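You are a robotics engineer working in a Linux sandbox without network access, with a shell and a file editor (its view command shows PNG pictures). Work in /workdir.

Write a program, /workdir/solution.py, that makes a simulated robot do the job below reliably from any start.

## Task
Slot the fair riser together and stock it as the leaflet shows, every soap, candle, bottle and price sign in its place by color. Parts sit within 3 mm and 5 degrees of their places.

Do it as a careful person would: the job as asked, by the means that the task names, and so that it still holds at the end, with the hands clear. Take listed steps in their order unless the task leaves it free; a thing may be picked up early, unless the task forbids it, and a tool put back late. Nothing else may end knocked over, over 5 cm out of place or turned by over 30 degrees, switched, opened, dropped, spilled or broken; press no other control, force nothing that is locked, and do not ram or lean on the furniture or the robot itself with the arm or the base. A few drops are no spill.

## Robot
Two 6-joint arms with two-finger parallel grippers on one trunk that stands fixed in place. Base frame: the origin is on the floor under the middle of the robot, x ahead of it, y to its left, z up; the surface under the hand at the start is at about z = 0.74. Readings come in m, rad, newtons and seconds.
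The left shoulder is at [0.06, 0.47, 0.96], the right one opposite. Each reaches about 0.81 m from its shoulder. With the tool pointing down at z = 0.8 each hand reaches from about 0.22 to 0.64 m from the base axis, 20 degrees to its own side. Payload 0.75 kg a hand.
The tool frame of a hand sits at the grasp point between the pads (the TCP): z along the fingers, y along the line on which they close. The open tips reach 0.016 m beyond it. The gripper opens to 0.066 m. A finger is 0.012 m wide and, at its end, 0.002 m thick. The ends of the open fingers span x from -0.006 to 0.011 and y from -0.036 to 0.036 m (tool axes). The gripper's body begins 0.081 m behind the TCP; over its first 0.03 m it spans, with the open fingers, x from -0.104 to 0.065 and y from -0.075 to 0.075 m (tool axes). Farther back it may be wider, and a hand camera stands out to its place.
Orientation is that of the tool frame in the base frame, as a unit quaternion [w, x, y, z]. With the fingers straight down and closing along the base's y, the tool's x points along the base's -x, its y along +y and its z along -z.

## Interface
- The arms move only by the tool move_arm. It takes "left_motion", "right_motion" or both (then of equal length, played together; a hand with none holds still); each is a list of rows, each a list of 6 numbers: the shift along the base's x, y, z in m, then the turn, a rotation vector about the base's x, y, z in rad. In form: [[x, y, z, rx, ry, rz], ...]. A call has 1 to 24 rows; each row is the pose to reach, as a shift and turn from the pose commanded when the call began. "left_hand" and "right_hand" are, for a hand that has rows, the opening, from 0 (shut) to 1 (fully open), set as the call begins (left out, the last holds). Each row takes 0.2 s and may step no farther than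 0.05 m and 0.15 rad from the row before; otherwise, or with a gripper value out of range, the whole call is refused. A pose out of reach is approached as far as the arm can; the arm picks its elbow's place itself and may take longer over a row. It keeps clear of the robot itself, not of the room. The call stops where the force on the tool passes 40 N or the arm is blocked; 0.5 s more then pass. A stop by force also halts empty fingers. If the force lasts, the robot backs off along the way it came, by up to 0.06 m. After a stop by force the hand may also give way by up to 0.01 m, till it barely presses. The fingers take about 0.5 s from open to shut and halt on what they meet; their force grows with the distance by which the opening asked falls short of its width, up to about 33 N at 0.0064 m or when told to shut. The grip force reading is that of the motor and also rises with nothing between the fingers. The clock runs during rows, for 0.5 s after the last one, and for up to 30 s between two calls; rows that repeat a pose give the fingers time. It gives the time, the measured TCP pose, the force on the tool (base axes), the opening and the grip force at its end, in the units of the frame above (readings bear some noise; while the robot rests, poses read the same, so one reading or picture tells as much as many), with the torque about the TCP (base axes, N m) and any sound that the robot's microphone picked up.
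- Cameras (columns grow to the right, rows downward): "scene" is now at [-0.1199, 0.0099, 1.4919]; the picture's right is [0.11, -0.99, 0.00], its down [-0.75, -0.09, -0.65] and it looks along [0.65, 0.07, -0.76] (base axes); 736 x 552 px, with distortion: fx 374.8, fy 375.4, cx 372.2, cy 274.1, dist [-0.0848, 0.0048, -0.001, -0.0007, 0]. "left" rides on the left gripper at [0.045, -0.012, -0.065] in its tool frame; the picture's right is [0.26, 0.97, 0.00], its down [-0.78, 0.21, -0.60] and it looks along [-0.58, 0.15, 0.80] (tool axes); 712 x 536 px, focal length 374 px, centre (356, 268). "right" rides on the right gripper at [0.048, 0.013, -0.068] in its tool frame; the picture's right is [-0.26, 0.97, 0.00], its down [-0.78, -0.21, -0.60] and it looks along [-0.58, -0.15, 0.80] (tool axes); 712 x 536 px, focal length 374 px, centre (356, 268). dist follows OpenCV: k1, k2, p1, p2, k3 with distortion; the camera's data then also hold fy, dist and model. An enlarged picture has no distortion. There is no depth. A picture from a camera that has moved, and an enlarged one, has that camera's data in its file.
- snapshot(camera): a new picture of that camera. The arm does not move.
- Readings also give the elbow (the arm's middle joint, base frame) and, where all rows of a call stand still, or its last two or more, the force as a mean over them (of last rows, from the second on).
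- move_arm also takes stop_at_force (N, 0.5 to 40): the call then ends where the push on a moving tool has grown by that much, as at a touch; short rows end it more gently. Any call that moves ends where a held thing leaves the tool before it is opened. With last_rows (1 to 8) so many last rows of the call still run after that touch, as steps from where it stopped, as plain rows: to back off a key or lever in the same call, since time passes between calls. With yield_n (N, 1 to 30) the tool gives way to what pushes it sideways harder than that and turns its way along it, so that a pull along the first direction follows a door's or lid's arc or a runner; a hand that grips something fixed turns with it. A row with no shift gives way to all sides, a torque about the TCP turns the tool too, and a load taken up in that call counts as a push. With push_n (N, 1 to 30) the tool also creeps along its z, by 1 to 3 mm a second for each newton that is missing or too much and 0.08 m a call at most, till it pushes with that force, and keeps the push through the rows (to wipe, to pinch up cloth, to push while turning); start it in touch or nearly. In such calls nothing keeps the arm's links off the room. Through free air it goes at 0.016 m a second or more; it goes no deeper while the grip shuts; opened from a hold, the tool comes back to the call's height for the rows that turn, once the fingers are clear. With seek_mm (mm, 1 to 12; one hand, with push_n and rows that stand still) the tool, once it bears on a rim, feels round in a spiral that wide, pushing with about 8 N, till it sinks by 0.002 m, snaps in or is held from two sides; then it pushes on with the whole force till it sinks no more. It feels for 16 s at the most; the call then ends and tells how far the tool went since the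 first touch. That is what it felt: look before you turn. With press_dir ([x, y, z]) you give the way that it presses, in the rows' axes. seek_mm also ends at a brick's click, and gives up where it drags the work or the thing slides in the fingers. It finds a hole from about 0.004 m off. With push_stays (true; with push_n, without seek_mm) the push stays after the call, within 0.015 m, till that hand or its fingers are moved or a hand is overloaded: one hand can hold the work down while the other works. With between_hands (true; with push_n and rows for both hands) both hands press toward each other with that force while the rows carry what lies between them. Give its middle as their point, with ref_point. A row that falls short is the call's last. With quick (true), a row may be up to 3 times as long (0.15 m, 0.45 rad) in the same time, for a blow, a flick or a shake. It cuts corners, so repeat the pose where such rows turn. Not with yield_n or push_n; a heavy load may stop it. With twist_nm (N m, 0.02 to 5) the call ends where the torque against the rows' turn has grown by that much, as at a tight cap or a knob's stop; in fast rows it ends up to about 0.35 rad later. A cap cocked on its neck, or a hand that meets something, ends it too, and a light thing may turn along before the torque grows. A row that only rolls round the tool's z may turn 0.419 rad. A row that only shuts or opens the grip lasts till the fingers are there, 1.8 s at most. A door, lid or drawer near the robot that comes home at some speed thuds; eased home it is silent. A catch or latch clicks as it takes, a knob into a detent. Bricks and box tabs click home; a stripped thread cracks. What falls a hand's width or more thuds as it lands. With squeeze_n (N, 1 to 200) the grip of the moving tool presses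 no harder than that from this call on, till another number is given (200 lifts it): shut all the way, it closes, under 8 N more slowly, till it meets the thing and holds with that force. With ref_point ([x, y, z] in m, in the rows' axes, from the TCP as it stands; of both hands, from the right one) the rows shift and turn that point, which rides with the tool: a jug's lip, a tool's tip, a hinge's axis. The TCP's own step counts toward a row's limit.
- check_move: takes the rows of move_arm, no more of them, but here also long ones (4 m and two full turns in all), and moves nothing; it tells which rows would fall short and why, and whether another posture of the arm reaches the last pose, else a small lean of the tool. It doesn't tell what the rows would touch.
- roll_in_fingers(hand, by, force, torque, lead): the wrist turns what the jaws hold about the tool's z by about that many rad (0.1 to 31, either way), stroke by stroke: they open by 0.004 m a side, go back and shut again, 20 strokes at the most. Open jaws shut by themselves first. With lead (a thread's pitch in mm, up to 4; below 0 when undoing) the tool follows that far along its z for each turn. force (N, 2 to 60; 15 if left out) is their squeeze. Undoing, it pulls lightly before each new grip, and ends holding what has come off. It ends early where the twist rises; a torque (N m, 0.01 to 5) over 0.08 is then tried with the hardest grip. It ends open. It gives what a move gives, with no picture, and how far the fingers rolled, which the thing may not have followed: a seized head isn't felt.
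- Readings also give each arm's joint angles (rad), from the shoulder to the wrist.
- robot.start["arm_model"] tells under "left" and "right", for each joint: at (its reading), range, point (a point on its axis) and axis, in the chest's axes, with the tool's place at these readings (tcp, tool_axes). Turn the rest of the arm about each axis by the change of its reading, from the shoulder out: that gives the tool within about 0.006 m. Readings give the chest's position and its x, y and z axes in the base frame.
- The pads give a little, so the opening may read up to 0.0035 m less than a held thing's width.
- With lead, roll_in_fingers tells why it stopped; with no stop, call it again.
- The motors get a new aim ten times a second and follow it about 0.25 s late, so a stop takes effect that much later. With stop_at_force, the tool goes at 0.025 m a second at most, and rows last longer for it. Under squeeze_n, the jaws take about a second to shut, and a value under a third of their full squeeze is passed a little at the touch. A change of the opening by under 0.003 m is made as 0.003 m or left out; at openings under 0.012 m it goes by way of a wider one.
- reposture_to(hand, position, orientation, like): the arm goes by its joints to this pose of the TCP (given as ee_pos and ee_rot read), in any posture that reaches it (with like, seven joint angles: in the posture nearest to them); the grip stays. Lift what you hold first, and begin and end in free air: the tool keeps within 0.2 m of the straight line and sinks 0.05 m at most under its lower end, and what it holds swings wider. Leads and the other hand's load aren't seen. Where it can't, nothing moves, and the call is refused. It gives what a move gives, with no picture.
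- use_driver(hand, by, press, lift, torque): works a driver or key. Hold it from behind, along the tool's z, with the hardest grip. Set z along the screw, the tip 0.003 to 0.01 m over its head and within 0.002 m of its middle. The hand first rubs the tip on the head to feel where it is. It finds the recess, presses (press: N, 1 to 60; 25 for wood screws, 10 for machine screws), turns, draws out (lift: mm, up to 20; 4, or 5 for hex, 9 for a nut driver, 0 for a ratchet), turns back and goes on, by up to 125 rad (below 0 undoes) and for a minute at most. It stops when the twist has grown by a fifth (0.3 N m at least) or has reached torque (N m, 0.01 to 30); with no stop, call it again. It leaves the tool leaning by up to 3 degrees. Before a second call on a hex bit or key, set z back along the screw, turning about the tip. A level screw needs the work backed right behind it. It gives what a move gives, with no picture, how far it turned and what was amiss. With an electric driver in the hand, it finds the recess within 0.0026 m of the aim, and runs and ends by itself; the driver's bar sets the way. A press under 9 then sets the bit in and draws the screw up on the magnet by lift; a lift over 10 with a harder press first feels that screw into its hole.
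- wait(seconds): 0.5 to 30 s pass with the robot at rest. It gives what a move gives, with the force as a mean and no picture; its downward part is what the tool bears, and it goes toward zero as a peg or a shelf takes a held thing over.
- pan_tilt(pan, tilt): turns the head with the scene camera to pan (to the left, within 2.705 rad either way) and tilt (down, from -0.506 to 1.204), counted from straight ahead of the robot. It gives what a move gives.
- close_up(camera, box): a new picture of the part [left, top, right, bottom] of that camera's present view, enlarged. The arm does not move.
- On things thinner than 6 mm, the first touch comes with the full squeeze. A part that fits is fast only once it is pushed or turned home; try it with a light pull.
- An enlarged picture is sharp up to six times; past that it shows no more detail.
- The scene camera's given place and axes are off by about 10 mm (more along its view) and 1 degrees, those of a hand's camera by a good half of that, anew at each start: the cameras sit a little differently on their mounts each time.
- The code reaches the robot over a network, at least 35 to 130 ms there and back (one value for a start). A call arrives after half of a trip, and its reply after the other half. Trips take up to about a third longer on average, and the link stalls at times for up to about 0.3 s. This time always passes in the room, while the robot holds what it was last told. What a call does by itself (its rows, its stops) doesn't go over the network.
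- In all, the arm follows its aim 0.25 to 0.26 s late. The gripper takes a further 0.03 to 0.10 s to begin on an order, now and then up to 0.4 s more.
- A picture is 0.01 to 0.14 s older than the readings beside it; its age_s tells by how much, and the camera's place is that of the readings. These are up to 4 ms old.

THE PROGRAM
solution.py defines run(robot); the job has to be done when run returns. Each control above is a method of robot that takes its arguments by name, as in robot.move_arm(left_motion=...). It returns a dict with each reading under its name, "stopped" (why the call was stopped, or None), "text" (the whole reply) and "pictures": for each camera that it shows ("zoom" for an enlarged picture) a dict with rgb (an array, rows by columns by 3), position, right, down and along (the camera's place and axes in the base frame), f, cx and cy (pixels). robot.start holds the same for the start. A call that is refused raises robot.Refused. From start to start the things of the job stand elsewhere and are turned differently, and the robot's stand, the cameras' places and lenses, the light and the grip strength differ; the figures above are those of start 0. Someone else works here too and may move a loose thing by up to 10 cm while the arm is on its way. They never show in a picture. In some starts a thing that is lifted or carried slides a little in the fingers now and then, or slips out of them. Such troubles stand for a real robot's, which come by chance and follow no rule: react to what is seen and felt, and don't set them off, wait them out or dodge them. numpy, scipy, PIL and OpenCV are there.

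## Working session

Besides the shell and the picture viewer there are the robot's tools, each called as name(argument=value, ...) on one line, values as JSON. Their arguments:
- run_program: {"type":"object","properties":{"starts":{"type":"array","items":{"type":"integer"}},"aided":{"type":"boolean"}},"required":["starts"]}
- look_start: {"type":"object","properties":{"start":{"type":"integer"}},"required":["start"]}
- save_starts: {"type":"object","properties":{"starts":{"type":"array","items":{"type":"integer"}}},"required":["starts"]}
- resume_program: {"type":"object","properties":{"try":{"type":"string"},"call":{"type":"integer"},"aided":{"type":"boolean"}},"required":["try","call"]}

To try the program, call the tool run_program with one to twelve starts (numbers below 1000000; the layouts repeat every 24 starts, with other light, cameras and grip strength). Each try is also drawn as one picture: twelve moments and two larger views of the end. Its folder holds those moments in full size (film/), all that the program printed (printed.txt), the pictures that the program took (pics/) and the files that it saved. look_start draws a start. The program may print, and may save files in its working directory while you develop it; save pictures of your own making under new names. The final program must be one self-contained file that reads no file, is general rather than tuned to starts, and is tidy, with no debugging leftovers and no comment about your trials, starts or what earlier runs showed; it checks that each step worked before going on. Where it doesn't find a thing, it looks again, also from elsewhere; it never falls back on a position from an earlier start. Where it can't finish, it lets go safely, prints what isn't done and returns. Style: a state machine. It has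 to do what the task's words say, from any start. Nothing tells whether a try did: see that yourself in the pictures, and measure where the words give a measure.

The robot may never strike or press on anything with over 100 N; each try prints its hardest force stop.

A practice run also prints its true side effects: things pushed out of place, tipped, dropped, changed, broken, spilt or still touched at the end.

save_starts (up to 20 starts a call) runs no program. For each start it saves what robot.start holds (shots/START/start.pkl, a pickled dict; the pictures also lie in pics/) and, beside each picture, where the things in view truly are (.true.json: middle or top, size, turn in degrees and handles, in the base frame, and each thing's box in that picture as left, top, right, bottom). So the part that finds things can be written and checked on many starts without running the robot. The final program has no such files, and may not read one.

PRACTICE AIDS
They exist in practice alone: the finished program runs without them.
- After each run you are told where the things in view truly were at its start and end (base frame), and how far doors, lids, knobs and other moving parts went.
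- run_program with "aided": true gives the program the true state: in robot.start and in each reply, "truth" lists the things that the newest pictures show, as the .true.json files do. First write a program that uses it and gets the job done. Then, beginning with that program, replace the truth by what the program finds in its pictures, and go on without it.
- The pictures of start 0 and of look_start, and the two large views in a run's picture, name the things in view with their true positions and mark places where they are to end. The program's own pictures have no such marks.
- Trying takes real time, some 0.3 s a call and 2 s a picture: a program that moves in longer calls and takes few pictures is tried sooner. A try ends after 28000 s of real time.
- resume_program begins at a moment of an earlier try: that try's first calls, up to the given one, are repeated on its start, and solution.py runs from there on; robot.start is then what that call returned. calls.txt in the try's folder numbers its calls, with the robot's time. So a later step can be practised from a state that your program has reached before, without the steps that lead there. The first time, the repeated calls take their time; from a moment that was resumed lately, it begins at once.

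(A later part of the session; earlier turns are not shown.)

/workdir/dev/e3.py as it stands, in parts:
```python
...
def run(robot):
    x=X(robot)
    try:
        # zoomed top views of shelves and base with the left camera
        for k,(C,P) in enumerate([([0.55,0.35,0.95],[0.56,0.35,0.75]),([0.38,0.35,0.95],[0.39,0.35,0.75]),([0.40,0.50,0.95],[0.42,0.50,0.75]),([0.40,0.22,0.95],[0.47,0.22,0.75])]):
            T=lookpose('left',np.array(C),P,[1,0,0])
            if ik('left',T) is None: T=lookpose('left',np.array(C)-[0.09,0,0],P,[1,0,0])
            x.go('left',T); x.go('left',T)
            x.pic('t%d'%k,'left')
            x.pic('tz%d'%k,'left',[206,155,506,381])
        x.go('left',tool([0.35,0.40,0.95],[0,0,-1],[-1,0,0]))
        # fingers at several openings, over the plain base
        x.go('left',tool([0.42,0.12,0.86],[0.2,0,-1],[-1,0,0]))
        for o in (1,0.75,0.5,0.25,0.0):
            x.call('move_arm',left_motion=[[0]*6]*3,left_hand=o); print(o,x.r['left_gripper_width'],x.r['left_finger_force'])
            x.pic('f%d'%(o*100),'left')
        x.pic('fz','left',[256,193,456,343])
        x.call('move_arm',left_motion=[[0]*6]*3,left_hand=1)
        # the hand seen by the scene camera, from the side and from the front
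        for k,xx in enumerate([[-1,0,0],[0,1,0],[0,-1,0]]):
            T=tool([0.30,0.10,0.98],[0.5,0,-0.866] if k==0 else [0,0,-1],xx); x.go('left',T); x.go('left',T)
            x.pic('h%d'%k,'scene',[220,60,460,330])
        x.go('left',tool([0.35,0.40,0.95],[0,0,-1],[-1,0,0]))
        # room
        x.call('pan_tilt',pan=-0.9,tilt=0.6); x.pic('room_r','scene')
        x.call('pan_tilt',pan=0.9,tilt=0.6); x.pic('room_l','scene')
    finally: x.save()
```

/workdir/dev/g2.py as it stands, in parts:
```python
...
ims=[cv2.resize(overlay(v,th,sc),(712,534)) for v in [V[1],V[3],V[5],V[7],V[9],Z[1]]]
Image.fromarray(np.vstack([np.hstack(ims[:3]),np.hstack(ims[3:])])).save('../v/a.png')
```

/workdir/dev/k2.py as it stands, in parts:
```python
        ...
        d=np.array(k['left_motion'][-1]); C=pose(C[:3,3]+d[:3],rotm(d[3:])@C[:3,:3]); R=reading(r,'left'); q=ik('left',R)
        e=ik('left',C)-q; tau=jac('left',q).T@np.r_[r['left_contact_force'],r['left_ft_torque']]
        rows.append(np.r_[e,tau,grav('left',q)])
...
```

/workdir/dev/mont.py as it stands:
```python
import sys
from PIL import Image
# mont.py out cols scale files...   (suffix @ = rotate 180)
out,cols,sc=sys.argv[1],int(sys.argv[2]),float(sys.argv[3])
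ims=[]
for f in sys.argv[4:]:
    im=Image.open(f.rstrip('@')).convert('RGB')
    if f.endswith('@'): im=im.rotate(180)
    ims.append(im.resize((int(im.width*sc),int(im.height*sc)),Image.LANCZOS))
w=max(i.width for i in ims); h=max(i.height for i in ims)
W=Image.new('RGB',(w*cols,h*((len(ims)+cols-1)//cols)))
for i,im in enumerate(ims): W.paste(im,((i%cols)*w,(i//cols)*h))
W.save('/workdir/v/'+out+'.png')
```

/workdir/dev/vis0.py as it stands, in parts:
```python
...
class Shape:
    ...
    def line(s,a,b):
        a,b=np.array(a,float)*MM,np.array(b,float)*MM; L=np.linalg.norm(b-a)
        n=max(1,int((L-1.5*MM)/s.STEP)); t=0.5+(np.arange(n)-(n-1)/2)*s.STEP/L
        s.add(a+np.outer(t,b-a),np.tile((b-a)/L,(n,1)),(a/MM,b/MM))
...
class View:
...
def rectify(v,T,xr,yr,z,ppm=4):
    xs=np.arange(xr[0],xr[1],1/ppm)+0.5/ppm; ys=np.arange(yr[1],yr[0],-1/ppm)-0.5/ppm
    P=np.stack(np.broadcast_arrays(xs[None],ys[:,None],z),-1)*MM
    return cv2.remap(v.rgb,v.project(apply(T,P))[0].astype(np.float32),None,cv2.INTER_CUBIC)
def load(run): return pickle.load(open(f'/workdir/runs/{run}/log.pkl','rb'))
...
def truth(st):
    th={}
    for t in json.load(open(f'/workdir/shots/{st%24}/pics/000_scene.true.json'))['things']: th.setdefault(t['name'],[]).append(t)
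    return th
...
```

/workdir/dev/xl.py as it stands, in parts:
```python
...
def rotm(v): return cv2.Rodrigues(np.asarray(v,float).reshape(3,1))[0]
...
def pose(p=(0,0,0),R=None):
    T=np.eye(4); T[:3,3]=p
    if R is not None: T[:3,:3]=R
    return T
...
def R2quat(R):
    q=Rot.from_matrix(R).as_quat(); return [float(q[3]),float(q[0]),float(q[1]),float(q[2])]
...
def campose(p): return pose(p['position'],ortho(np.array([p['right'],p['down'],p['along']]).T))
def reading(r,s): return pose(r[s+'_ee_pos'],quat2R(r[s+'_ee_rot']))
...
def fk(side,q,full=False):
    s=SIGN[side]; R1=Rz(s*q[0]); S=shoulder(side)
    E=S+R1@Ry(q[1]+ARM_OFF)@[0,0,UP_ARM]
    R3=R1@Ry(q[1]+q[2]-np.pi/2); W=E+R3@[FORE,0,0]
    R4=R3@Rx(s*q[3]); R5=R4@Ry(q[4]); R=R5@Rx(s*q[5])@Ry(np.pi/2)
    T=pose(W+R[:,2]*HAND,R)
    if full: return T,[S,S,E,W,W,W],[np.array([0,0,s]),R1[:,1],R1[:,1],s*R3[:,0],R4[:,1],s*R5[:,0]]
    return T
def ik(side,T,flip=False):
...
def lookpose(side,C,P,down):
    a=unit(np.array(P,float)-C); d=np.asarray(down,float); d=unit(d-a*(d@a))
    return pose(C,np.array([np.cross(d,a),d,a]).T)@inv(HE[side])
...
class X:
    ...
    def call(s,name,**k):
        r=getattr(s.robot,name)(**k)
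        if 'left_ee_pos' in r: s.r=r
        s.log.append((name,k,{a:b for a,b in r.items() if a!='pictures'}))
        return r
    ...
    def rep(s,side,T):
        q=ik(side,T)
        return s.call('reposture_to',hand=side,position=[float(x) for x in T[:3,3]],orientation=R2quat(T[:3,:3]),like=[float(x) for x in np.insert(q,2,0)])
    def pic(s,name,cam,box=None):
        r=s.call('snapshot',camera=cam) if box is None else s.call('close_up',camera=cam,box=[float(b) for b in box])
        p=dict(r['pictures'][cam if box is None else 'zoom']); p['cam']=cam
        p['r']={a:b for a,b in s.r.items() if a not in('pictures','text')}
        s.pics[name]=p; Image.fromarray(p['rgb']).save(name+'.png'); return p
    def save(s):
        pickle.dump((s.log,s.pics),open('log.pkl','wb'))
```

```bash
cd /workdir; python dev/mont.py a 3 0.7 runs/006_start0/h0.png runs/006_start0/h1.png runs/006_start0/h2.png runs/006_start0/room_l.png runs/006_start0/room_r.png runs/007_start0/sc.png; python - <<'E'
import sys; sys.path.insert(0,'dev')
from vis0 import *
for st in range(24):
    t=truth(st); b=t['riser base'][0]; print(st,b['centre'],b['yaw'],b['foot_top_z'],end=' | ')
    S=pickle.load(open(f'shots/{st}/start.pkl','rb')); print(np.round(S['pictures']['scene']['position'],3),S['head pan, tilt'],round(S['pictures']['scene']['f']),S['left_ee_pos'],S['right_ee_pos'])
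E
```

```text
0 [0.5, 0.096, 0.756] -90.0 [0.749, 0.763] | [-0.12   0.01   1.492] [0.113, 0.857] 375 [0.3339, 0.1151, 1.0424] [0.3857, -0.2869, 1.0371]
1 [0.55, 0.146, 0.756] -90.0 [0.749, 0.763] | [-0.115  0.016  1.501] [0.168, 0.757] 368 [0.3364, 0.1071, 1.0277] [0.3529, -0.2227, 1.0021]
2 [0.513, 0.189, 0.756] -90.0 [0.749, 0.763] | [-0.133  0.025  1.481] [0.33, 0.991] 354 [0.3267, 0.1336, 0.9991] [0.3248, -0.1362, 1.0307]
3 [0.499, 0.196, 0.756] -90.0 [0.749, 0.763] | [-0.112  0.01   1.504] [0.11, 0.721] 387 [0.3794, 0.2282, 0.9906] [0.3345, -0.1093, 0.9833]
4 [0.5, 0.096, 0.756] -90.0 [0.749, 0.763] | [-0.116  0.007  1.498] [0.073, 0.796] 385 [0.3445, 0.0729, 1.0116] [0.3101, -0.1692, 1.0494]
5 [0.45, 0.146, 0.756] -90.0 [0.749, 0.763] | [-0.115  0.01   1.499] [0.108, 0.773] 440 [0.3165, 0.1573, 1.0274] [0.3151, -0.1585, 1.0532]
6 [0.444, 0.054, 0.756] -91.0 [0.749, 0.763] | [-0.124  0.005  1.486] [0.059, 0.922] 392 [0.3473, 0.0542, 0.9592] [0.4089, -0.2902, 1.0291]
7 [0.515, 0.184, 0.756] 90.0 [0.749, 0.763] | [-0.124  0.014  1.487] [0.162, 0.918] 438 [0.3676, 0.1963, 0.9966] [0.3201, -0.1477, 1.0363]
8 [0.45, 0.096, 0.756] -90.0 [0.749, 0.763] | [-0.124  0.012  1.487] [0.136, 0.915] 401 [0.3438, 0.0777, 1.016] [0.3746, -0.1831, 0.9937]
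9 [0.5, 0.246, 0.756] -90.0 [0.749, 0.763] | [-0.112  0.015  1.505] [0.154, 0.714] 386 [0.3663, 0.248, 1.0403] [0.284, -0.0505, 1.0435]
10 [0.45, 0.146, 0.756] -90.0 [0.749, 0.763] | [-0.118  0.012  1.495] [0.138, 0.822] 426 [0.3245, 0.1397, 1.0533] [0.3223, -0.1432, 1.0276]
11 [0.456, 0.18, 0.756] -91.0 [0.749, 0.763] | [-0.117  0.013  1.496] [0.141, 0.808] 370 [0.3609, 0.211, 1.0614] [0.3276, -0.1299, 0.9951]
12 [0.511, 0.196, 0.756] -90.0 [0.749, 0.763] | [-0.121  0.031  1.497] [0.344, 0.803] 368 [0.2676, 0.1098, 1.063] [0.329, -0.1275, 1.0492]
13 [0.507, 0.2, 0.756] -91.0 [0.749, 0.763] | [-0.117  0.027  1.501] [0.29, 0.756] 401 [0.3319, 0.1211, 1.0199] [0.3213, -0.1449, 1.0414]
14 [0.443, 0.163, 0.756] -89.0 [0.749, 0.763] | [-0.132  0.013  1.478] [0.171, 1.021] 434 [0.2659, 0.1123, 1.0773] [0.3848, -0.1596, 0.9839]
15 [0.5, 0.146, 0.756] -90.0 [0.749, 0.763] | [-0.131  0.018  1.481] [0.236, 0.991] 414 [0.3756, 0.1816, 0.985] [0.3158, -0.157, 1.0641]
16 [0.451, 0.157, 0.756] -90.0 [0.749, 0.763] | [-0.136  0.014  1.474] [0.194, 1.075] 364 [0.2755, 0.0884, 1.0729] [0.376, -0.1801, 0.9883]
17 [0.45, 0.046, 0.756] -90.0 [0.749, 0.763] | [-0.122  0.004  1.483] [0.051, 0.932] 428 [0.3506, 0.0327, 0.9954] [0.3706, -0.2878, 1.0228]
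18 [0.449, 0.146, 0.756] -90.0 [0.749, 0.763] | [-0.13   0.009  1.48 ] [0.12, 0.998] 410 [0.3305, 0.1216, 0.9817] [0.2651, -0.1133, 1.0827]
19 [0.45, 0.146, 0.756] -90.0 [0.749, 0.763] | [-0.128  0.017  1.483] [0.211, 0.965] 414 [0.27, 0.1042, 1.0634] [0.3134, -0.1628, 1.0571]
20 [0.5, 0.196, 0.756] -90.0 [0.749, 0.763] | [-0.112  0.005  1.503] [0.052, 0.735] 354 [0.3123, 0.166, 1.0481] [0.3776, -0.1759, 1.0027]
21 [0.45, 0.096, 0.756] -90.0 [0.749, 0.763] | [-0.125  0.008  1.485] [0.098, 0.935] 384 [0.3347, 0.1099, 0.9807] [0.3623, -0.2075, 1.017]
22 [0.582, 0.135, 0.756] -174.0 [0.749, 0.763] | [-0.125  0.02   1.487] [0.243, 0.911] 352 [0.3397, 0.0953, 1.0325] [0.3267, -0.1328, 1.0368]
23 [0.45, 0.146, 0.756] -90.0 [0.749, 0.763] | [-0.132  0.022  1.48 ] [0.281, 1.0] 382 [0.368, 0.1974, 1.0395] [0.3166, -0.1564, 1.0773]
```

View /workdir/v/a.png

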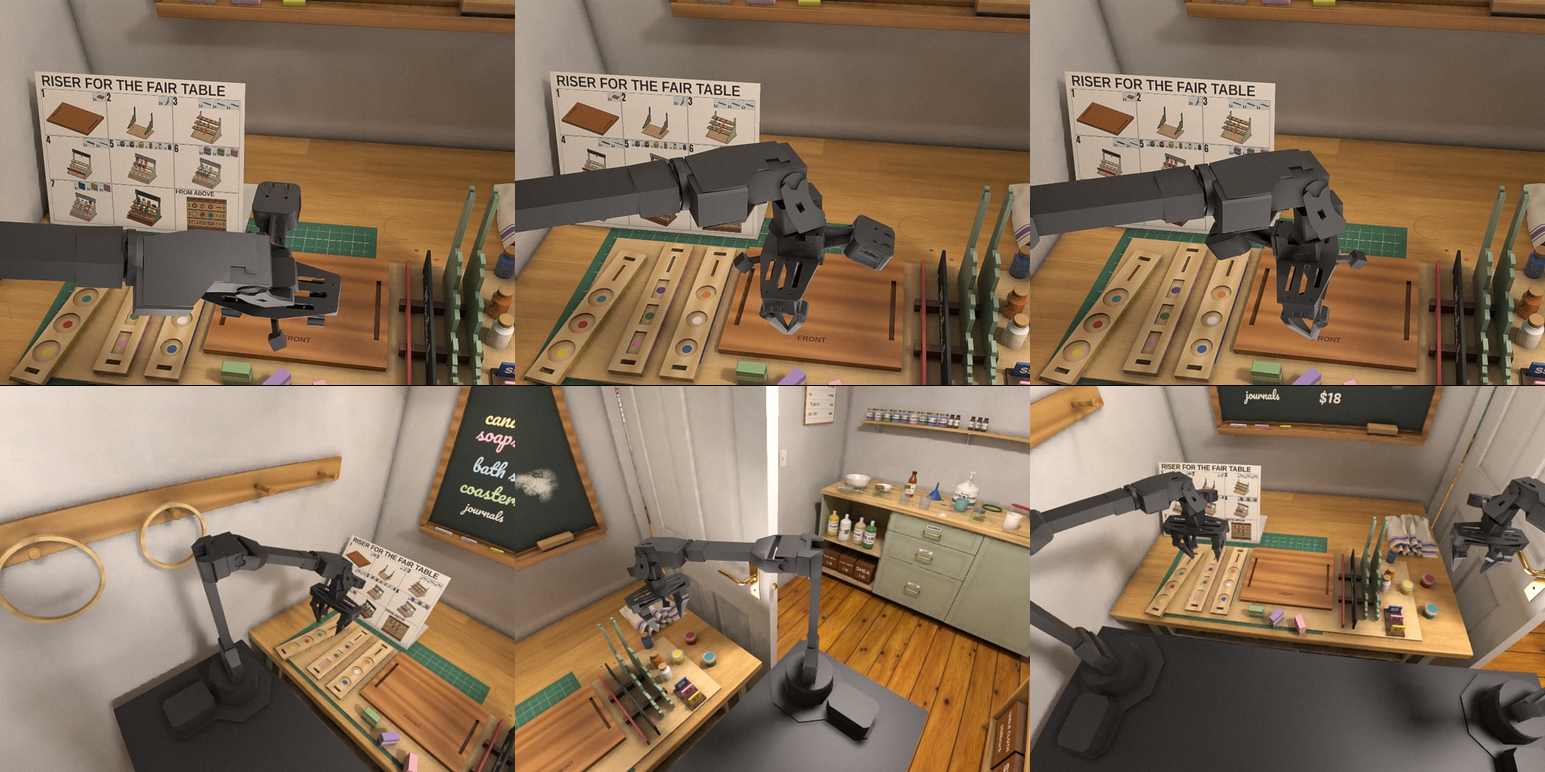

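```bash
cd /workdir; python dev/mont.py a 3 0.75 runs/007_start0/sz0.png@ runs/007_start0/sz1.png@ runs/007_start0/sz2.png@ runs/007_start0/rz0.png@ runs/006_start0/tz0.png runs/006_start0/tz1.png runs/006_start0/tz2.png runs/006_start0/tz3.png runs/007_start0/z1.png
```

```text
(no output)
```

View /workdir/v/a.png

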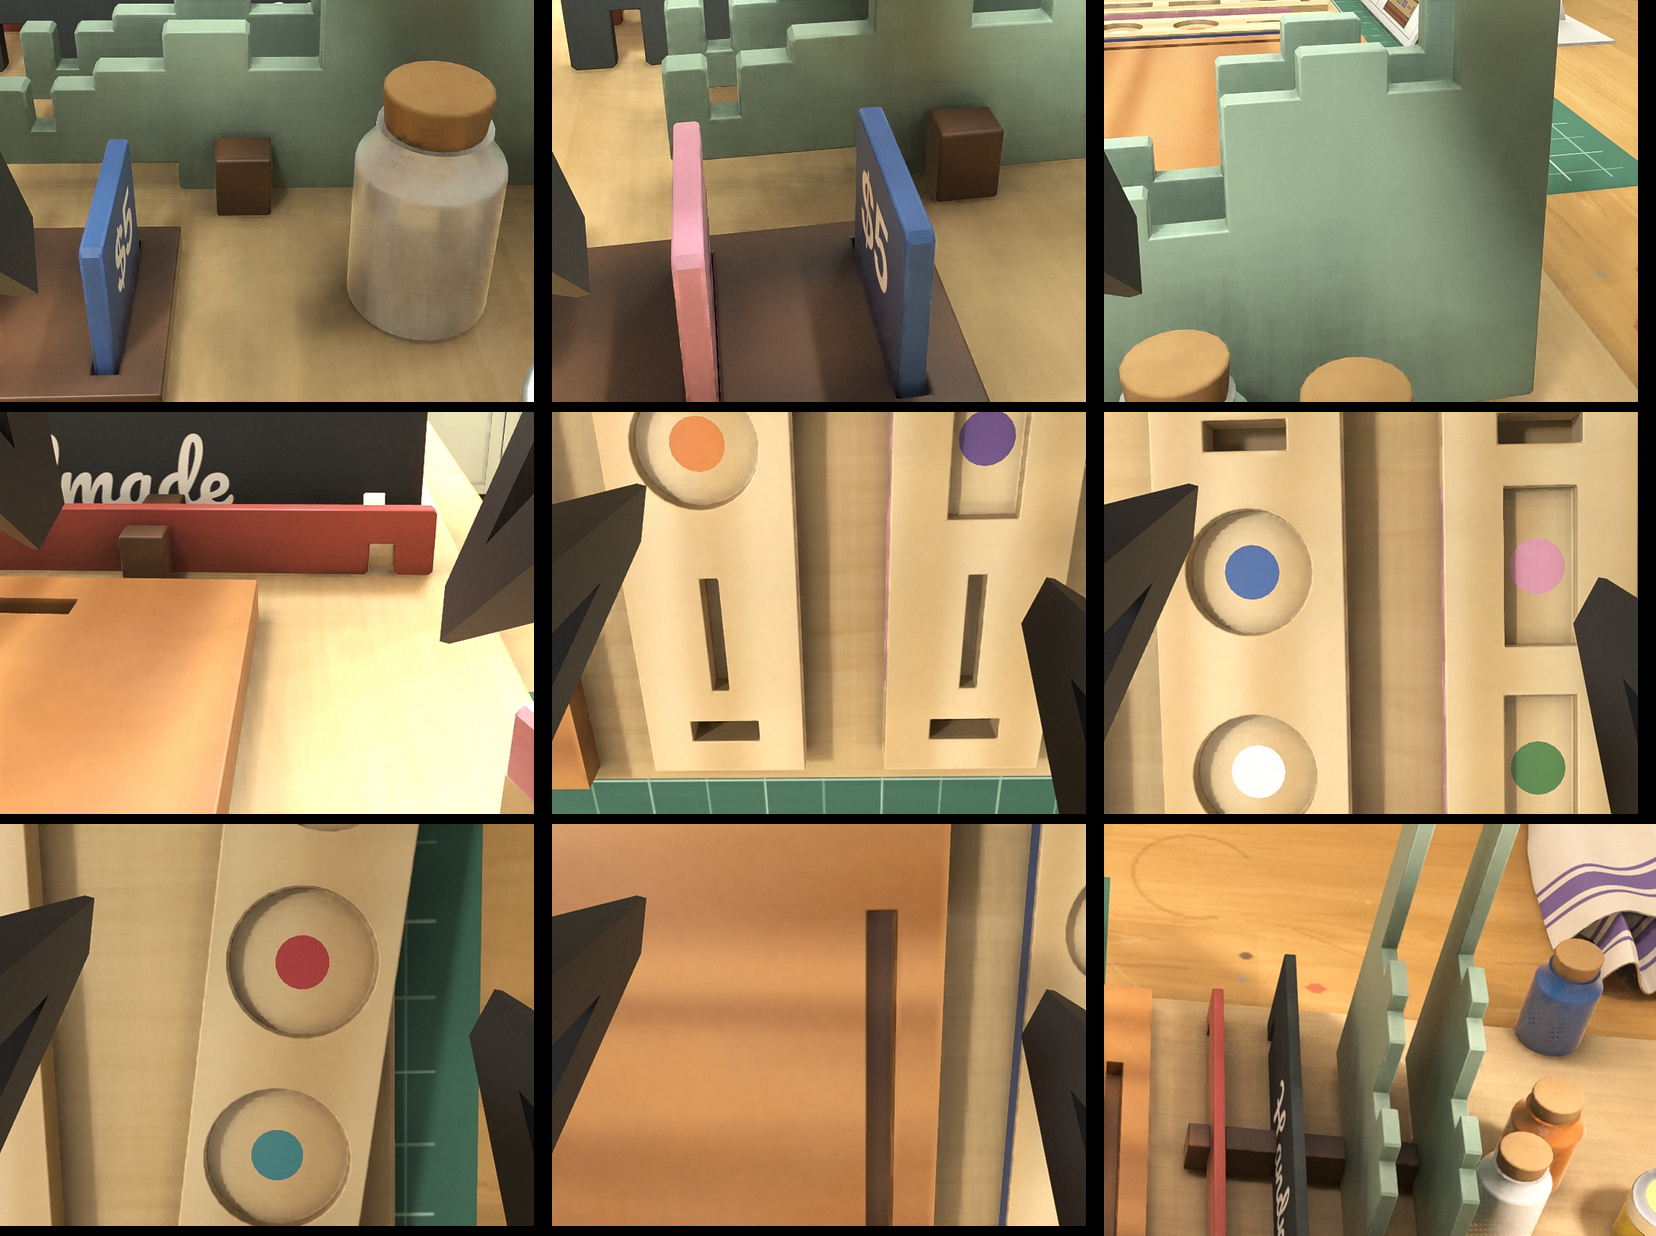

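```bash
cd /workdir/dev; cat > k5.py <<'E'
from vis0 import *
# fit sag and band against reach
rows=[]
for st in (0,3,15):
    log,pics=load(f'008_start{st}'); S=pickle.load(open(f'../shots/{st}/start.pkl','rb')); C=reading(S,'left'); qp=ik('left',C); Q=[]
    for name,k,r in log:
        if name!='move_arm': continue
        d=np.array(k['left_motion'][-1]); C0=C; C=pose(C[:3,3]+d[:3],rotm(d[3:])@C[:3,:3]); q=ik('left',reading(r,'left')); qc=ik('left',C)
        dp=np.array(k['left_motion'][-2]) if len(k['left_motion'])>1 else np.zeros(6)
        qb=ik('left',pose(C0[:3,3]+dp[:3],rotm(dp[3:])@C0[:3,:3]))
        if qb is None or qc is None or np.abs(d).max()<0.03: continue
        T,P,A=fk('left',q,True)
        arm=lambda j,c:np.cross(c-P[j],[0,0,-1])@A[j]
        Q.append(np.r_[qc-q,qc-qb,arm(1,P[3]),arm(1,P[2]),arm(2,P[3]),arm(3,T[:3,3]),arm(4,T[:3,3])])
    Q=np.array(Q)
    for j,g in [(0,None),(1,12),(2,14),(3,15),(4,16),(5,None)]:
        ok=abs(Q[:,6+j])>0.004; s=np.sign(Q[ok,6+j]); G=Q[ok,g] if g else 0*s
        A=np.c_[np.ones(len(s)),G,s,s*abs(G),Q[ok,6+j]]; x=np.linalg.lstsq(A,Q[ok,j],rcond=None)[0]
        print(st,j,ok.sum(),(x*1e3).round(1),'res %.1f'%((A@x-Q[ok,j]).std()*1e3),'G',G.min().round(2),G.max().round(2))
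E
python k5.py
```

```text
0 0 37 [  5.    0.    4.2   0.  -62.8] res 4.0 G -0.0 -0.0
0 1 41 [ 28.8 -68.3   5.8  15.9  62.2] res 6.8 G 0.33 0.55
0 2 42 [  63.1 -241.7   18.8  -34.1    3.6] res 11.3 G 0.23 0.29
0 3 38 [ -13.4 -180.3    3.1   69.6 -146.5] res 5.9 G -0.07 0.08
0 4 39 [ -17.8 -111.6    8.3   44.   -24.6] res 15.3 G -0.09 0.03
0 5 41 [  9.5   0.    9.    0.  -61.2] res 9.9 G 0.0 0.0
3 0 38 [  2.7  -0.    3.2   0.  -18.8] res 5.0 G 0.0 0.0
3 1 36 [ 26.6 -74.6  -0.2  24.4 128.1] res 6.5 G 0.32 0.51
3 2 37 [  51.  -192.9   23.5  -58.9   36.3] res 7.8 G 0.23 0.28
3 3 36 [ -11.7 -180.9   -1.7  124.6  -60.4] res 7.1 G -0.07 0.08
3 4 41 [ -16.5 -136.8    4.7   55.    27.3] res 12.2 G -0.09 0.02
3 5 40 [   7.9    0.    10.5    0.  -101.9] res 10.5 G -0.0 -0.0
15 0 37 [  3.6  -0.    3.9   0.  -59.5] res 4.4 G 0.0 0.0
15 1 34 [ 19.8 -51.    7.3  11.   49. ] res 6.7 G 0.32 0.53
15 2 37 [  59.3 -227.5   37.4 -102.8  -22.6] res 10.1 G 0.23 0.29
15 3 36 [ -11.6 -170.6   -1.4  143.6  -66.4] res 7.2 G -0.07 0.08
15 4 40 [ -15.9 -112.     4.8   58.    -1.4] res 15.0 G -0.09 0.02
15 5 40 [  7.3   0.   12.4   0.  -87.8] res 11.3 G -0.0 -0.0
```

```bash
mkdir -p /workdir/dev/src; cd /workdir/dev; cat > src/a_geometry.py <<'E'
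"""Slots the fair riser together and stocks it as the leaflet shows."""
import itertools

import cv2
import numpy as np
from scipy.spatial.transform import Rotation

MM = 0.001
DEG = np.pi / 180
AHEAD, LEFT, UP = np.eye(3)


# ---------------------------------------------------------------- poses

def unit(v):
    v = np.asarray(v, float)
    return v / np.linalg.norm(v)


def turn(vector):
    return cv2.Rodrigues(np.asarray(vector, float).reshape(3, 1))[0]


def turn_vector(rotation):
    return Rotation.from_matrix(rotation).as_rotvec()


def nearest_rotation(matrix):
    u, _, vt = np.linalg.svd(matrix)
    return u @ vt


def pose(position=(0, 0, 0), rotation=None):
    result = np.eye(4)
    result[:3, 3] = position
    if rotation is not None:
        result[:3, :3] = rotation
    return result


def place(x=0, y=0, z=0, yaw=0):
    """A pose from millimetres and degrees."""
    return pose(np.array([x, y, z]) * MM, turn(UP * yaw * DEG))


def frame(position, z_axis, y_axis):
    z = unit(z_axis)
    y = unit(y_axis - z * (z @ y_axis))
    return pose(position, np.array([np.cross(y, z), y, z]).T)


def inverse(p):
    return pose(-p[:3, :3].T @ p[:3, 3], p[:3, :3].T)


def apply(p, points):
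    return np.asarray(points) @ p[:3, :3].T + p[:3, 3]


def shifted(p, shift):
    return pose(p[:3, 3] + shift, p[:3, :3])


def twist(change, pivot):
    """The motion that shifts `pivot` by change[:3] and turns about it by change[3:]."""
    rotation = turn(change[3:])
    return pose(pivot + change[:3] - rotation @ pivot, rotation)


def difference(a, b):
    """The shift and turn that lead from pose a to pose b."""
    return np.r_[b[:3, 3] - a[:3, 3], turn_vector(b[:3, :3] @ a[:3, :3].T)]


def between(a, b, share):
    return twist(difference(a, b) * share, a[:3, 3]) @ a


def align(a, b):
    """The least rotation that takes direction a to direction b."""
    axis = np.cross(a, b)
    sine = np.linalg.norm(axis)
    return turn(axis / max(sine, 1e-9) * np.arctan2(sine, a @ b))
E
cat > src/b_kinematics.py <<'E'


# ---------------------------------------------------------------- arm kinematics

MIRROR = {"left": -1.0, "right": 1.0}
SHOULDER = {"left": np.array([0.06, 0.47, 0.96]), "right": np.array([0.06, -0.47, 0.96])}
UPPER_ARM, ELBOW_SET, FOREARM, HAND = np.hypot(0.3, 0.06), np.arctan2(0.06, 0.3), 0.3, 0.1997
JOINT_LOW = np.array([-0.9, -1.2, 0.45, -2.0, -1.75, -2.98])
JOINT_HIGH = np.array([1.9, 1.17, 3.0, 2.0, 2.12, 2.98])


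def about(axis, angle):
    """Rotation matrices about the x, y or z axis, for any array of angles."""
    angle = np.asarray(angle, float)
    i, j = (axis + 1) % 3, (axis + 2) % 3
    result = np.zeros(angle.shape + (3, 3))
    result[..., axis, axis] = 1
    result[..., i, i] = result[..., j, j] = np.cos(angle)
    result[..., j, i] = np.sin(angle)
    result[..., i, j] = -np.sin(angle)
    return result


def chain(side, q):
    """Tool pose, joint places and joint axes for joint angles of shape (..., 6)."""
    s = MIRROR[side]
    waist = about(2, s * q[..., 0])
    fore = waist @ about(1, q[..., 1] + q[..., 2] - np.pi / 2)
    roll = fore @ about(0, s * q[..., 3])
    pitch = roll @ about(1, q[..., 4])
    elbow = SHOULDER[side] + UPPER_ARM * (waist @ about(1, q[..., 1] + ELBOW_SET))[..., 2]
    wrist = elbow + FOREARM * fore[..., 0]
    tool = np.zeros(q.shape[:-1] + (4, 4))
    tool[..., :3, :3] = pitch @ about(0, s * q[..., 5]) @ about(1, np.pi / 2)
    tool[..., :3, 3] = wrist + HAND * pitch[..., 0]
    tool[..., 3, 3] = 1
    shoulder = SHOULDER[side] + 0 * elbow
    places = np.stack([shoulder, shoulder, elbow, wrist, wrist, wrist], -2)
    axes = np.stack([s * waist[..., 2], waist[..., 1], waist[..., 1],
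                     s * fore[..., 0], roll[..., 1], s * pitch[..., 0]], -2)
    return tool, places, axes


def forward(side, q):
    return chain(side, q)[0]


def jacobian(side, q):
    tool, places, axes = chain(side, q)
    return np.c_[np.cross(axes, tool[:3, 3] - places), axes].T


def solve_joints(side, tool, near=None):
    """Joint angles for tool poses of shape (..., 4, 4); beyond reach the elbow is straight."""
    s = MIRROR[side]
    d = tool[..., :3, 3] - HAND * tool[..., :3, 2] - SHOULDER[side]
    heading = np.arctan2(d[..., 1], d[..., 0])
    bend = np.arccos(np.clip(((d * d).sum(-1) - UPPER_ARM ** 2 - FOREARM ** 2)
                             / (2 * UPPER_ARM * FOREARM), -1, 1))
    lean = (np.arctan2(np.hypot(d[..., 0], d[..., 1]), d[..., 2])
            - np.arctan2(FOREARM * np.sin(bend), UPPER_ARM + FOREARM * np.cos(bend)))
    fore = about(2, heading) @ about(1, lean + bend - np.pi / 2)
    m = fore.swapaxes(-1, -2) @ tool[..., :3, :3] @ about(1, -np.pi / 2)
    roll = np.arctan2(m[..., 1, 0], -m[..., 2, 0])
    k = np.where(np.cos(roll - (0 if near is None else s * near[..., 3])) >= 0, 1, -1)
    return np.stack([s * heading, lean - ELBOW_SET, bend + ELBOW_SET,
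                     s * np.arctan2(k * m[..., 1, 0], -k * m[..., 2, 0]),
                     k * np.arccos(np.clip(m[..., 0, 0], -1, 1)),
                     s * np.arctan2(k * m[..., 0, 1], k * m[..., 0, 2])], -1)


def within_limits(q, margin=0.0):
    return ((q > JOINT_LOW + margin) & (q < JOINT_HIGH - margin)).all(-1)


def joint_drag(side, q):
    """How far the soft joints sag under gravity, and half the play that friction gives them."""
    tool, places, axes = chain(side, q)
    ends = np.array([places[3]] * 3 + [tool[:3, 3]] * 3)
    lever = (np.cross(ends - places, -UP) * axes).sum(1)
    sag = lever * [0, 0.042, 0.03, 0.04, 0.012, 0]
    play = np.array([0.0032, 0, 0.0095, 0.003, 0.0055, 0.003]) + abs(lever) * [0, 0.032, 0, 0.02, 0.01, 0]
    return sag, play
E
cat > e8.py <<'E'
import sys,time,pickle; sys.path.insert(0,'/workdir/dev')
exec(open('/workdir/dev/src/a_geometry.py').read()); exec(open('/workdir/dev/src/b_kinematics.py').read())
from xl import X,reading,R2quat,lookpose,campose
class A:
    def __init__(s,x,side): s.x=x; s.side=side; s.q=solve_joints(side,x.T(side)); s.aim=s.q.copy(); s.dir=np.zeros(6); s.bias=np.zeros(6); s.data=[]
    def read(s): s.q=solve_joints(s.side,s.x.T(s.side),s.q)
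    def rep(s,T):
        q=solve_joints(s.side,T); s.x.call('reposture_to',hand=s.side,position=T[:3,3].tolist(),orientation=R2quat(T[:3,:3]),like=np.insert(q,2,0).tolist())
        s.aim=q; s.q=q; s.read(); sag,play=joint_drag(s.side,s.q); s.dir=np.clip((s.aim-s.q+sag)/play,-1,1)
    def send(s,aims,**k):
        for i in range(0,len(aims),24):
            C=forward(s.side,s.aim); r=s.x.call('move_arm',**{s.side+'_motion':[difference(C,forward(s.side,a)).tolist() for a in aims[i:i+24]]},**k); s.aim=aims[i:i+24][-1]
            if r['stopped']: print('STOP',r['stopped']); break
        s.read(); return r
    def go(s,T,step=0.03,hold=1,free=True,**k):
        A0=forward(s.side,s.q); d=difference(A0,T); n=int(max(1,np.ceil(np.linalg.norm(d[:3])/step),np.ceil(np.linalg.norm(d[3:])/0.11)))
        q=s.q; q0=q; aims=[]
        for i in range(1,n+1):
            qn=solve_joints(s.side,between(A0,T,i/n),q); sag,play=joint_drag(s.side,qn)
            s.dir=np.clip(s.dir+(qn-q)/0.001,-1,1); aims.append(qn-sag+play*s.dir+s.bias); dq=qn-q; q=qn
        r=s.send(aims+[aims[-1]]*hold,**k)
        if free and not r['stopped']:
            s.data.append((s.side,s.aim.copy(),s.q.copy(),s.dir.copy(),q-q0))
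            s.bias=s.bias+np.where(abs(s.dir)>.99,q-s.q,0)*0.8
        e=difference(T,forward(s.side,s.q)); print(s.side,'err',(e*1e3).round(1),'bias',(s.bias*1e3).round(0),r[s.side+'_contact_force'],r[s.side+'_gripper_width']); return r
    def grip(s,w,n=3,**k): return s.send([s.aim]*n,**{s.side+'_hand':w},**k)
def zoom(x,name,cam,P,half):
    p=x.last[cam]; T=campose(p); c=apply(inverse(T),P); n=c[:2]/c[2]; k=p.get('dist',[0])[0]; n=n*(1+k*(n@n))
    u=n*p['f']+[p['cx'],p['cy']]; h=half/c[2]*p['f']; H,W=p['rgb'].shape[:2]; hh=np.array([h,h*H/W]); u=np.clip(u,hh,[W,H]-hh)
    return x.pic(name,cam,np.r_[u-hh,u+hh])
def run(robot):
    x=X(robot); x.last={}; L=A(x,'left'); R=A(x,'right')
    try:
        x.pic('openL','left'); x.pic('openR','right')
        R.rep(frame([0.33,-0.33,1.06],-UP,LEFT))
        x.last['scene']=x.pic('sc','scene'); eye=np.array(x.last['scene']['position'])
        P=np.array([0.36,0.0,1.10]); v=unit(P+0.1*LEFT-eye); z=unit(-LEFT-v*(v@-LEFT))
        for i,y in enumerate([v,np.cross(z,v),-np.cross(z,v)]):
            L.rep(frame(P,z,y)); zoom(x,'g%d'%i,'scene',P+0.11*LEFT,0.19)
        L.grip(0.12); zoom(x,'g3','scene',P+0.06*LEFT,0.12); zoom(x,'g4','scene',P+0.3*LEFT,0.35); L.grip(1)
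        L.rep(frame([0.33,0.35,1.0],-UP,LEFT))
        G=np.array([0.468+0.035,-0.164,0.749+0.095]); z=np.array([np.sin(.7),0,-np.cos(.7)]); T=frame(G,z,LEFT)
        R.rep(shifted(T,-0.12*z+0.06*UP)); R.grip(0.36); R.go(shifted(T,-0.06*z)); R.go(shifted(T,-0.05*z)); x.pic('pre','right'); zoom(x,'pres','scene',G,0.2)
        R.go(T,0.015); R.go(T); zoom(x,'at','scene',G,0.2); r=R.grip(0,5); print(r['text']); zoom(x,'shut','scene',G,0.2); x.pic('shutr','right')
        R.go(shifted(T,0.05*UP),0.01); zoom(x,'lift','scene',G,0.2); x.pic('liftr','right'); R.go(shifted(T,0.1*UP))
        T2=twist(np.r_[-0.07,0.06,0.12,0,0,1.2],G)@T; R.go(T2); x.pic('showr','right')
        O=T2@inverse(T)@place(468,-164,749)
        zoom(x,'show','scene',apply(O,[0,0,.1]),0.19)
        for i,c in enumerate([(-.08,.03),(0,.05),(.08,.04),(.1,.2),(.07,.12)]): zoom(x,'show%d'%i,'scene',apply(O,[c[0],0,c[1]]),0.07)
        # face-on to the left hand's camera
        T3=twist(np.r_[-0.05,0.10,0.12,0,0,0.1],G)@T; R.go(T3); O=T3@inverse(T)@place(468,-164,749)
        C=apply(O,[-0.02,0.3,0.16]); L.rep(lookpose('left',C,apply(O,[0,0,-0.0]),UP)); x.last['left']=x.pic('face','left')
        zoom(x,'faceall','left',apply(O,[0,0,.1]),0.19)
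        for i,c in enumerate([(-.09,.03),(-.03,.05),(.03,.09),(.08,.02),(.1,.2),(.08,.12)]): zoom(x,'face%d'%i,'left',apply(O,[c[0],0,c[1]]),0.055)
        L.rep(frame([0.33,0.35,1.0],-UP,LEFT))
        O=place(499,-40,763+12); T4=O@inverse(place(468,-164,749))@T; R.go(shifted(T4,0.02*UP)); R.go(T4); R.go(T4); zoom(x,'hov','scene',apply(O,[0,0,.08]),0.17); zoom(x,'hov1','scene',apply(O,[0,0,0]),0.08); x.pic('hovr','right')
    finally: x.save(); pickle.dump(L.data+R.data,open('data.pkl','wb'))
E
cp e8.py ../solution.py; python - <<'E'
exec(open('src/a_geometry.py').read()); exec(open('src/b_kinematics.py').read())
import xl
q=np.array([.3,.4,1.5,.3,-.6,.7])
for s in('left','right'):
    print(abs(forward(s,q)-xl.fk(s,q)).max(),solve_joints(s,forward(s,q)))
eye=np.array([-0.12,0.01,1.49]);P=np.array([0.36,0.0,1.10]); v=unit(P+0.1*LEFT-eye); z=unit(-LEFT-v*(v@-LEFT))
for y in [v,np.cross(z,v),-np.cross(z,v)]: print(solve_joints('left',frame(P,z,y)))
G=np.array([0.468+0.035,-0.164,0.749+0.095]); z=np.array([np.sin(.7),0,-np.cos(.7)]); T=frame(G,z,LEFT)
T3=twist(np.r_[-0.05,0.10,0.12,0,0,0.1],G)@T;O=T3@inverse(T)@place(468,-164,749)
for t in [T,twist(np.r_[-0.07,0.06,0.12,0,0,1.2],G)@T,T3,place(499,-40,763+12)@inverse(place(468,-164,749))@T]: print(solve_joints('right',t))
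C=apply(O,[-0.02,0.3,0.16]);t=xl.lookpose('left',C,apply(O,[0,0,-0.0]),UP);print(t,solve_joints('left',t))
E
```

```text
5.551115123125783e-17 [ 0.3  0.4  1.5  0.3 -0.6  0.7]
5.551115123125783e-17 [ 0.3  0.4  1.5  0.3 -0.6  0.7]
[ 0.7758  0.1922  1.8079 -1.2071 -0.7371  1.6995]
[ 0.7758  0.1922  1.8079 -1.2071 -0.7371  0.1287]
[ 0.7758  0.1922  1.8079 -1.2071 -0.7371 -3.0129]
[ 0.7719  0.5415  1.7126 -0.9796  0.5719  1.537 ]
[ 0.6461  0.2532  1.7243  0.6092  0.6339 -0.954 ]
[ 0.9777  0.4587  1.4018 -0.678   0.9111  1.2028]
[ 0.8941  0.8517  1.0228 -0.6895  0.9101  1.2294]
[[ 0.1074  0.9917  0.0707  0.3804]
 [ 0.9041 -0.0678 -0.4219  0.1566]
 [-0.4136  0.1093 -0.9039  0.9887]
 [ 0.      0.      0.      1.    ]] [ 0.6423  0.1146  1.7328  0.36    0.995  -1.1726]
```

run_program(starts=[0])

```text
start 0: the program ran to its end; ended at 56 s after 56 calls; force stops 0; side effects: riser side1 is still touched; picture: runs/011_start0/film.png
truly, at the start (base frame, m): riser base middle [0.5, 0.096, 0.756], turned -90.0 degrees; stepped side middle [0.468, -0.164, 0.861], turned 0.0 degrees; stepped side middle [0.468, -0.201, 0.861], turned 0.0 degrees; front rail middle [0.465, -0.094, 0.762], turned 0.0 degrees; header sign middle [0.465, -0.128, 0.777], turned 0.0 degrees; soap shelf middle [0.465, 0.394, 0.755], turned 0.0 degrees; pink guest soap middle [0.296, 0.039, 0.77], turned 25.0 degrees; green guest soap middle [0.325, 0.181, 0.77], turned -90.0 degrees; purple guest soap middle [0.311, 0.114, 0.77], turned 144.0 degrees; pink price sign middle [0.349, -0.259, 0.771], turned -90.0 degrees; candle shelf middle [0.431, 0.501, 0.755], turned -9.0 degrees; yellow travel candle middle [0.487, -0.317, 0.766], turned -90.0 degrees; red travel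 candle middle [0.534, -0.403, 0.757], turned 14.0 degrees; teal travel candle middle [0.402, -0.386, 0.757], turned 162.0 degrees; yellow price sign middle [0.313, -0.259, 0.771], turned -90.0 degrees; bottle shelf middle [0.465, 0.306, 0.755], turned 0.0 degrees
truly, at the end (base frame, m): riser base middle [0.5, 0.096, 0.756], turned -90.0 degrees; stepped side middle [0.502, -0.04, 0.888], turned -1.0 degrees; stepped side middle [0.468, -0.201, 0.861], turned 0.0 degrees; front rail middle [0.465, -0.094, 0.762], turned 0.0 degrees; header sign middle [0.465, -0.128, 0.777], turned 0.0 degrees; soap shelf middle [0.465, 0.394, 0.755], turned 0.0 degrees; pink guest soap middle [0.296, 0.039, 0.77], turned 25.0 degrees; green guest soap middle [0.325, 0.181, 0.77], turned -90.0 degrees; purple guest soap middle [0.311, 0.114, 0.77], turned 144.0 degrees; pink price sign middle [0.349, -0.259, 0.771], turned -90.0 degrees; candle shelf middle [0.431, 0.501, 0.755], turned -9.0 degrees; yellow travel candle middle [0.487, -0.317, 0.766], turned -90.0 degrees; red travel candle middle [0.534, -0.403, 0.757], turned 14.0 degrees; teal travel candle middle [0.402, -0.386, 0.757], turned 162.0 degrees; yellow price sign middle [0.313, -0.259, 0.771], turned -90.0 degrees; bottle shelf middle [0.465, 0.306, 0.755], turned 0.0 degrees
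right err [ 1.9  0.3 -0.6 -3.2  2.1  3.1] bias [ 3. -4.  6. -5. -0. 10.] [-7.1, -6.2, 2.7] 0.024
right err [-0.3  0.8  0.5  1.2 -6.8  2.6] bias [ 0. -3.  3.  6.  2. -0.] [-6.7, -6.5, 1.8] 0.024
right err [-0.3 -0.9  0.1  3.8 -2.3  1.4] bias [ 2. -0. -3. 14.  8. -8.] [-7.7, -6.9, 3.7] 0.024
right err [-0.5 -0.8 -0.9 -8.   4.  -7.2] bias [ 2. -3.  1.  7. -3. -4.] [-7.0, -8.2, 3.0] 0.024
time: 31.6
left_ee_pos: [0.3285, 0.3498, 0.9973]
left_ee_rot: [-0.004, 0.003, 1.0, 0.002]
left_contact_force: [-2.0, 0.4, -0.3]
left_mean force: [-1.92, 0.88, 0.32]
left_ft_torque: [-0.09, -0.17, -0.01]
left_gripper_width: 0.0656
left_finger_force: 0.0
left_joint angles: [0.421, -0.183, 0.0, 1.984, 0.0, 1.349, 0.414]
left_elbow: [0.064, 0.4681, 1.2661]
right_ee_pos: [0.5025, -0.1644, 0.8431]
right_ee_rot: [0.338, -0.002, 0.941, -0.005]
right_contact_force: [-5.1, -5.5, 1.5]
right_mean force: [-6.0, -6.08, 1.94]
right_ft_torque: [-0.09, -0.09, 0.17]
right_gripper_width: 0.0076
right_finger_force: 33.6
right_joint angles: [0.773, 0.546, 0.0, 1.702, -0.951, 0.585, 1.504]
right_elbow: [0.2081, -0.3262, 1.185]
right joints allow a turn about the tool's z of: [1.396, -4.538]
chest position: [0.0, -0.0001, 0.96]
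chest axes: [[1.0, 0.0, 0.0], [0.0, 1.0, 0.0], [0.0, 0.0, 1.0]]
head pan, tilt: [0.113, 0.857]
right err [-1.3  0.3 -1.3  0.2  8.4 -6.3] bias [ 2. -5.  4. -3. -8. -0.] [-0.1, 0.2, -8.0] 0.0076
right err [-1.6 -0.3  0.4  4.4 -2.3 -0.5] bias [ 0. -0. -4.  1. -4. -8.] [-0.2, -0.3, -7.5] 0.0076
right err [ 0.5  1.3  0.7  2.  -5.9  8.5] bias [ 0. -2. -1. -4. -5.  3.] [-5.9, -4.5, -1.0] 0.0076
right err [-0.4  0.6  0.2  2.2 -2.9  5.1] bias [-1. -0. -4. -1.  1.  2.] [-7.4, -11.6, -2.8] 0.0076
right err [ 1.8 -2.  -2.3  3.2  6.6 -3.1] bias [ 5. -2. -5. -8.  4.  5.] [-11.9, -14.9, -0.3] 0.0072
right err [-1.9  2.6 -2.7 -5.8 -4.2  4.3] bias [-1. -8. -3. -0.  3. -0.] [2.9, 4.9, 1.1] 0.0072
right err [ 1.4 -0.6  2.8  5.8 -2.3 -4.3] bias [ 1. -5. -1. -1.  3. -2.] [14.3, 17.9, -5.1] 0.0072
```

```bash
cd /workdir; R=runs/011_start0; python dev/mont.py a 3 0.72 $R/g0.png $R/g1.png $R/g4.png $R/at.png $R/shutr.png $R/show.png $R/faceall.png@ $R/hov.png $R/hovr.png
```

```text
(no output)
```

View /workdir/v/a.png

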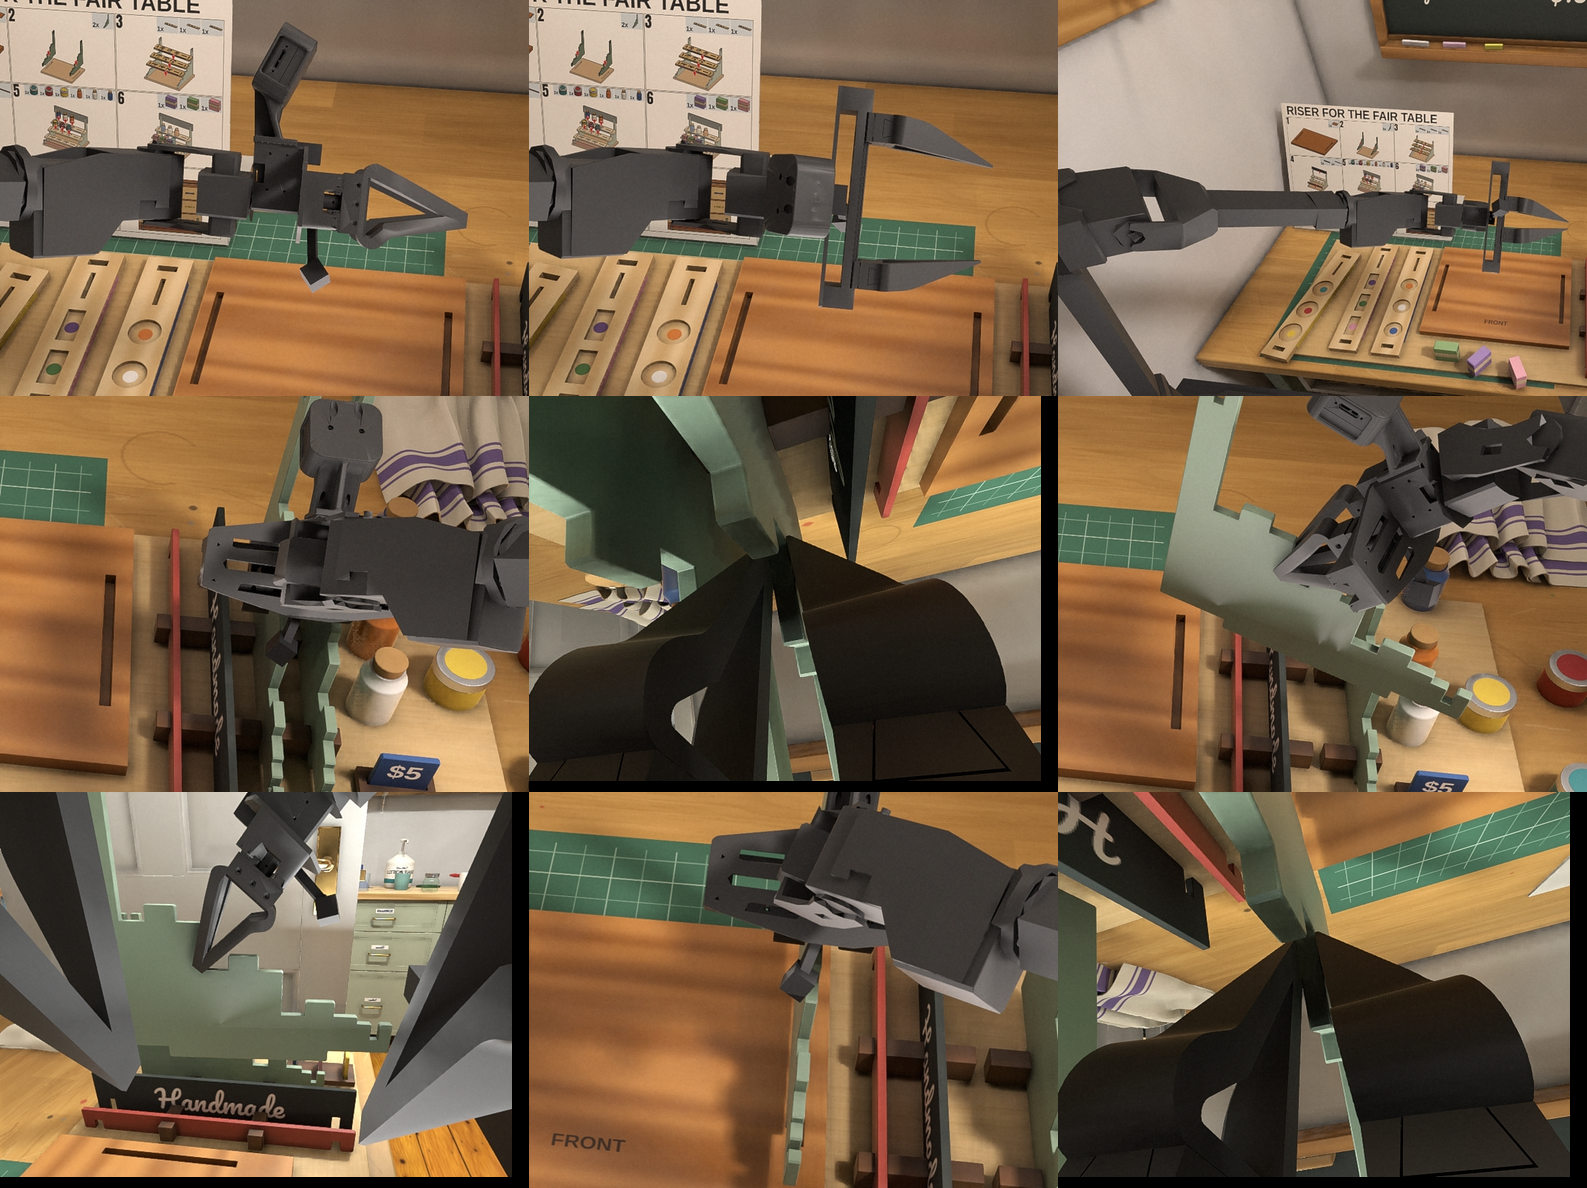

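```bash
cd /workdir/dev; cat > g5.py <<'E'
from vis0 import *
_,pics=load('011_start0')
def grid(im,xr,yr,ppm,step=20):
    im=im.copy()
    for x in range(int(np.ceil(xr[0]/step))*step,xr[1],step):
        u=int((x-xr[0])*ppm); o=im.copy(); cv2.line(o,(u,0),(u,im.shape[0]),(0,255,255),1); im=cv2.addWeighted(o,.4,im,.6,0); cv2.putText(im,str(x),(u+1,10),0,.35,(255,255,255),1)
    for y in range(int(np.ceil(yr[0]/step))*step,yr[1],step):
        u=int((yr[1]-y)*ppm); o=im.copy(); cv2.line(o,(0,u),(im.shape[1],u),(0,255,255),1); im=cv2.addWeighted(o,.4,im,.6,0); cv2.putText(im,str(y),(1,u-1),0,.35,(255,255,255),1)
    return im
if __name__=='__main__':
    ims=[]
    for n,ax,xr,yr,ppm in [('g0',0,(-300,40),(-100,120),2.2),('g1',1,(-300,40),(-100,120),2.2),('g2',1,(-300,40),(-100,120),2.2),('g3',1,(-160,40),(-65,64),3.74)]:
        v=View(pics[n]); T=reading(pics[n]['r'],'left'); R=T[:3,:3]
        a,b=R[:,2],R[:,ax]*(-1 if ax==0 else 1); F=pose(T[:3,3],np.array([a,b,np.cross(a,b)]).T)
        im=rectify(v,F,xr,yr,0,ppm); im=(255*(im/255.)**0.6).astype(np.uint8); ims.append(cv2.resize(grid(im,xr,yr,ppm),(748,484)))
    Image.fromarray(np.vstack([np.hstack(ims[:2]),np.hstack(ims[2:])])).save('../v/a.png')
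E
python g5.py
```

```text
(no output)
```

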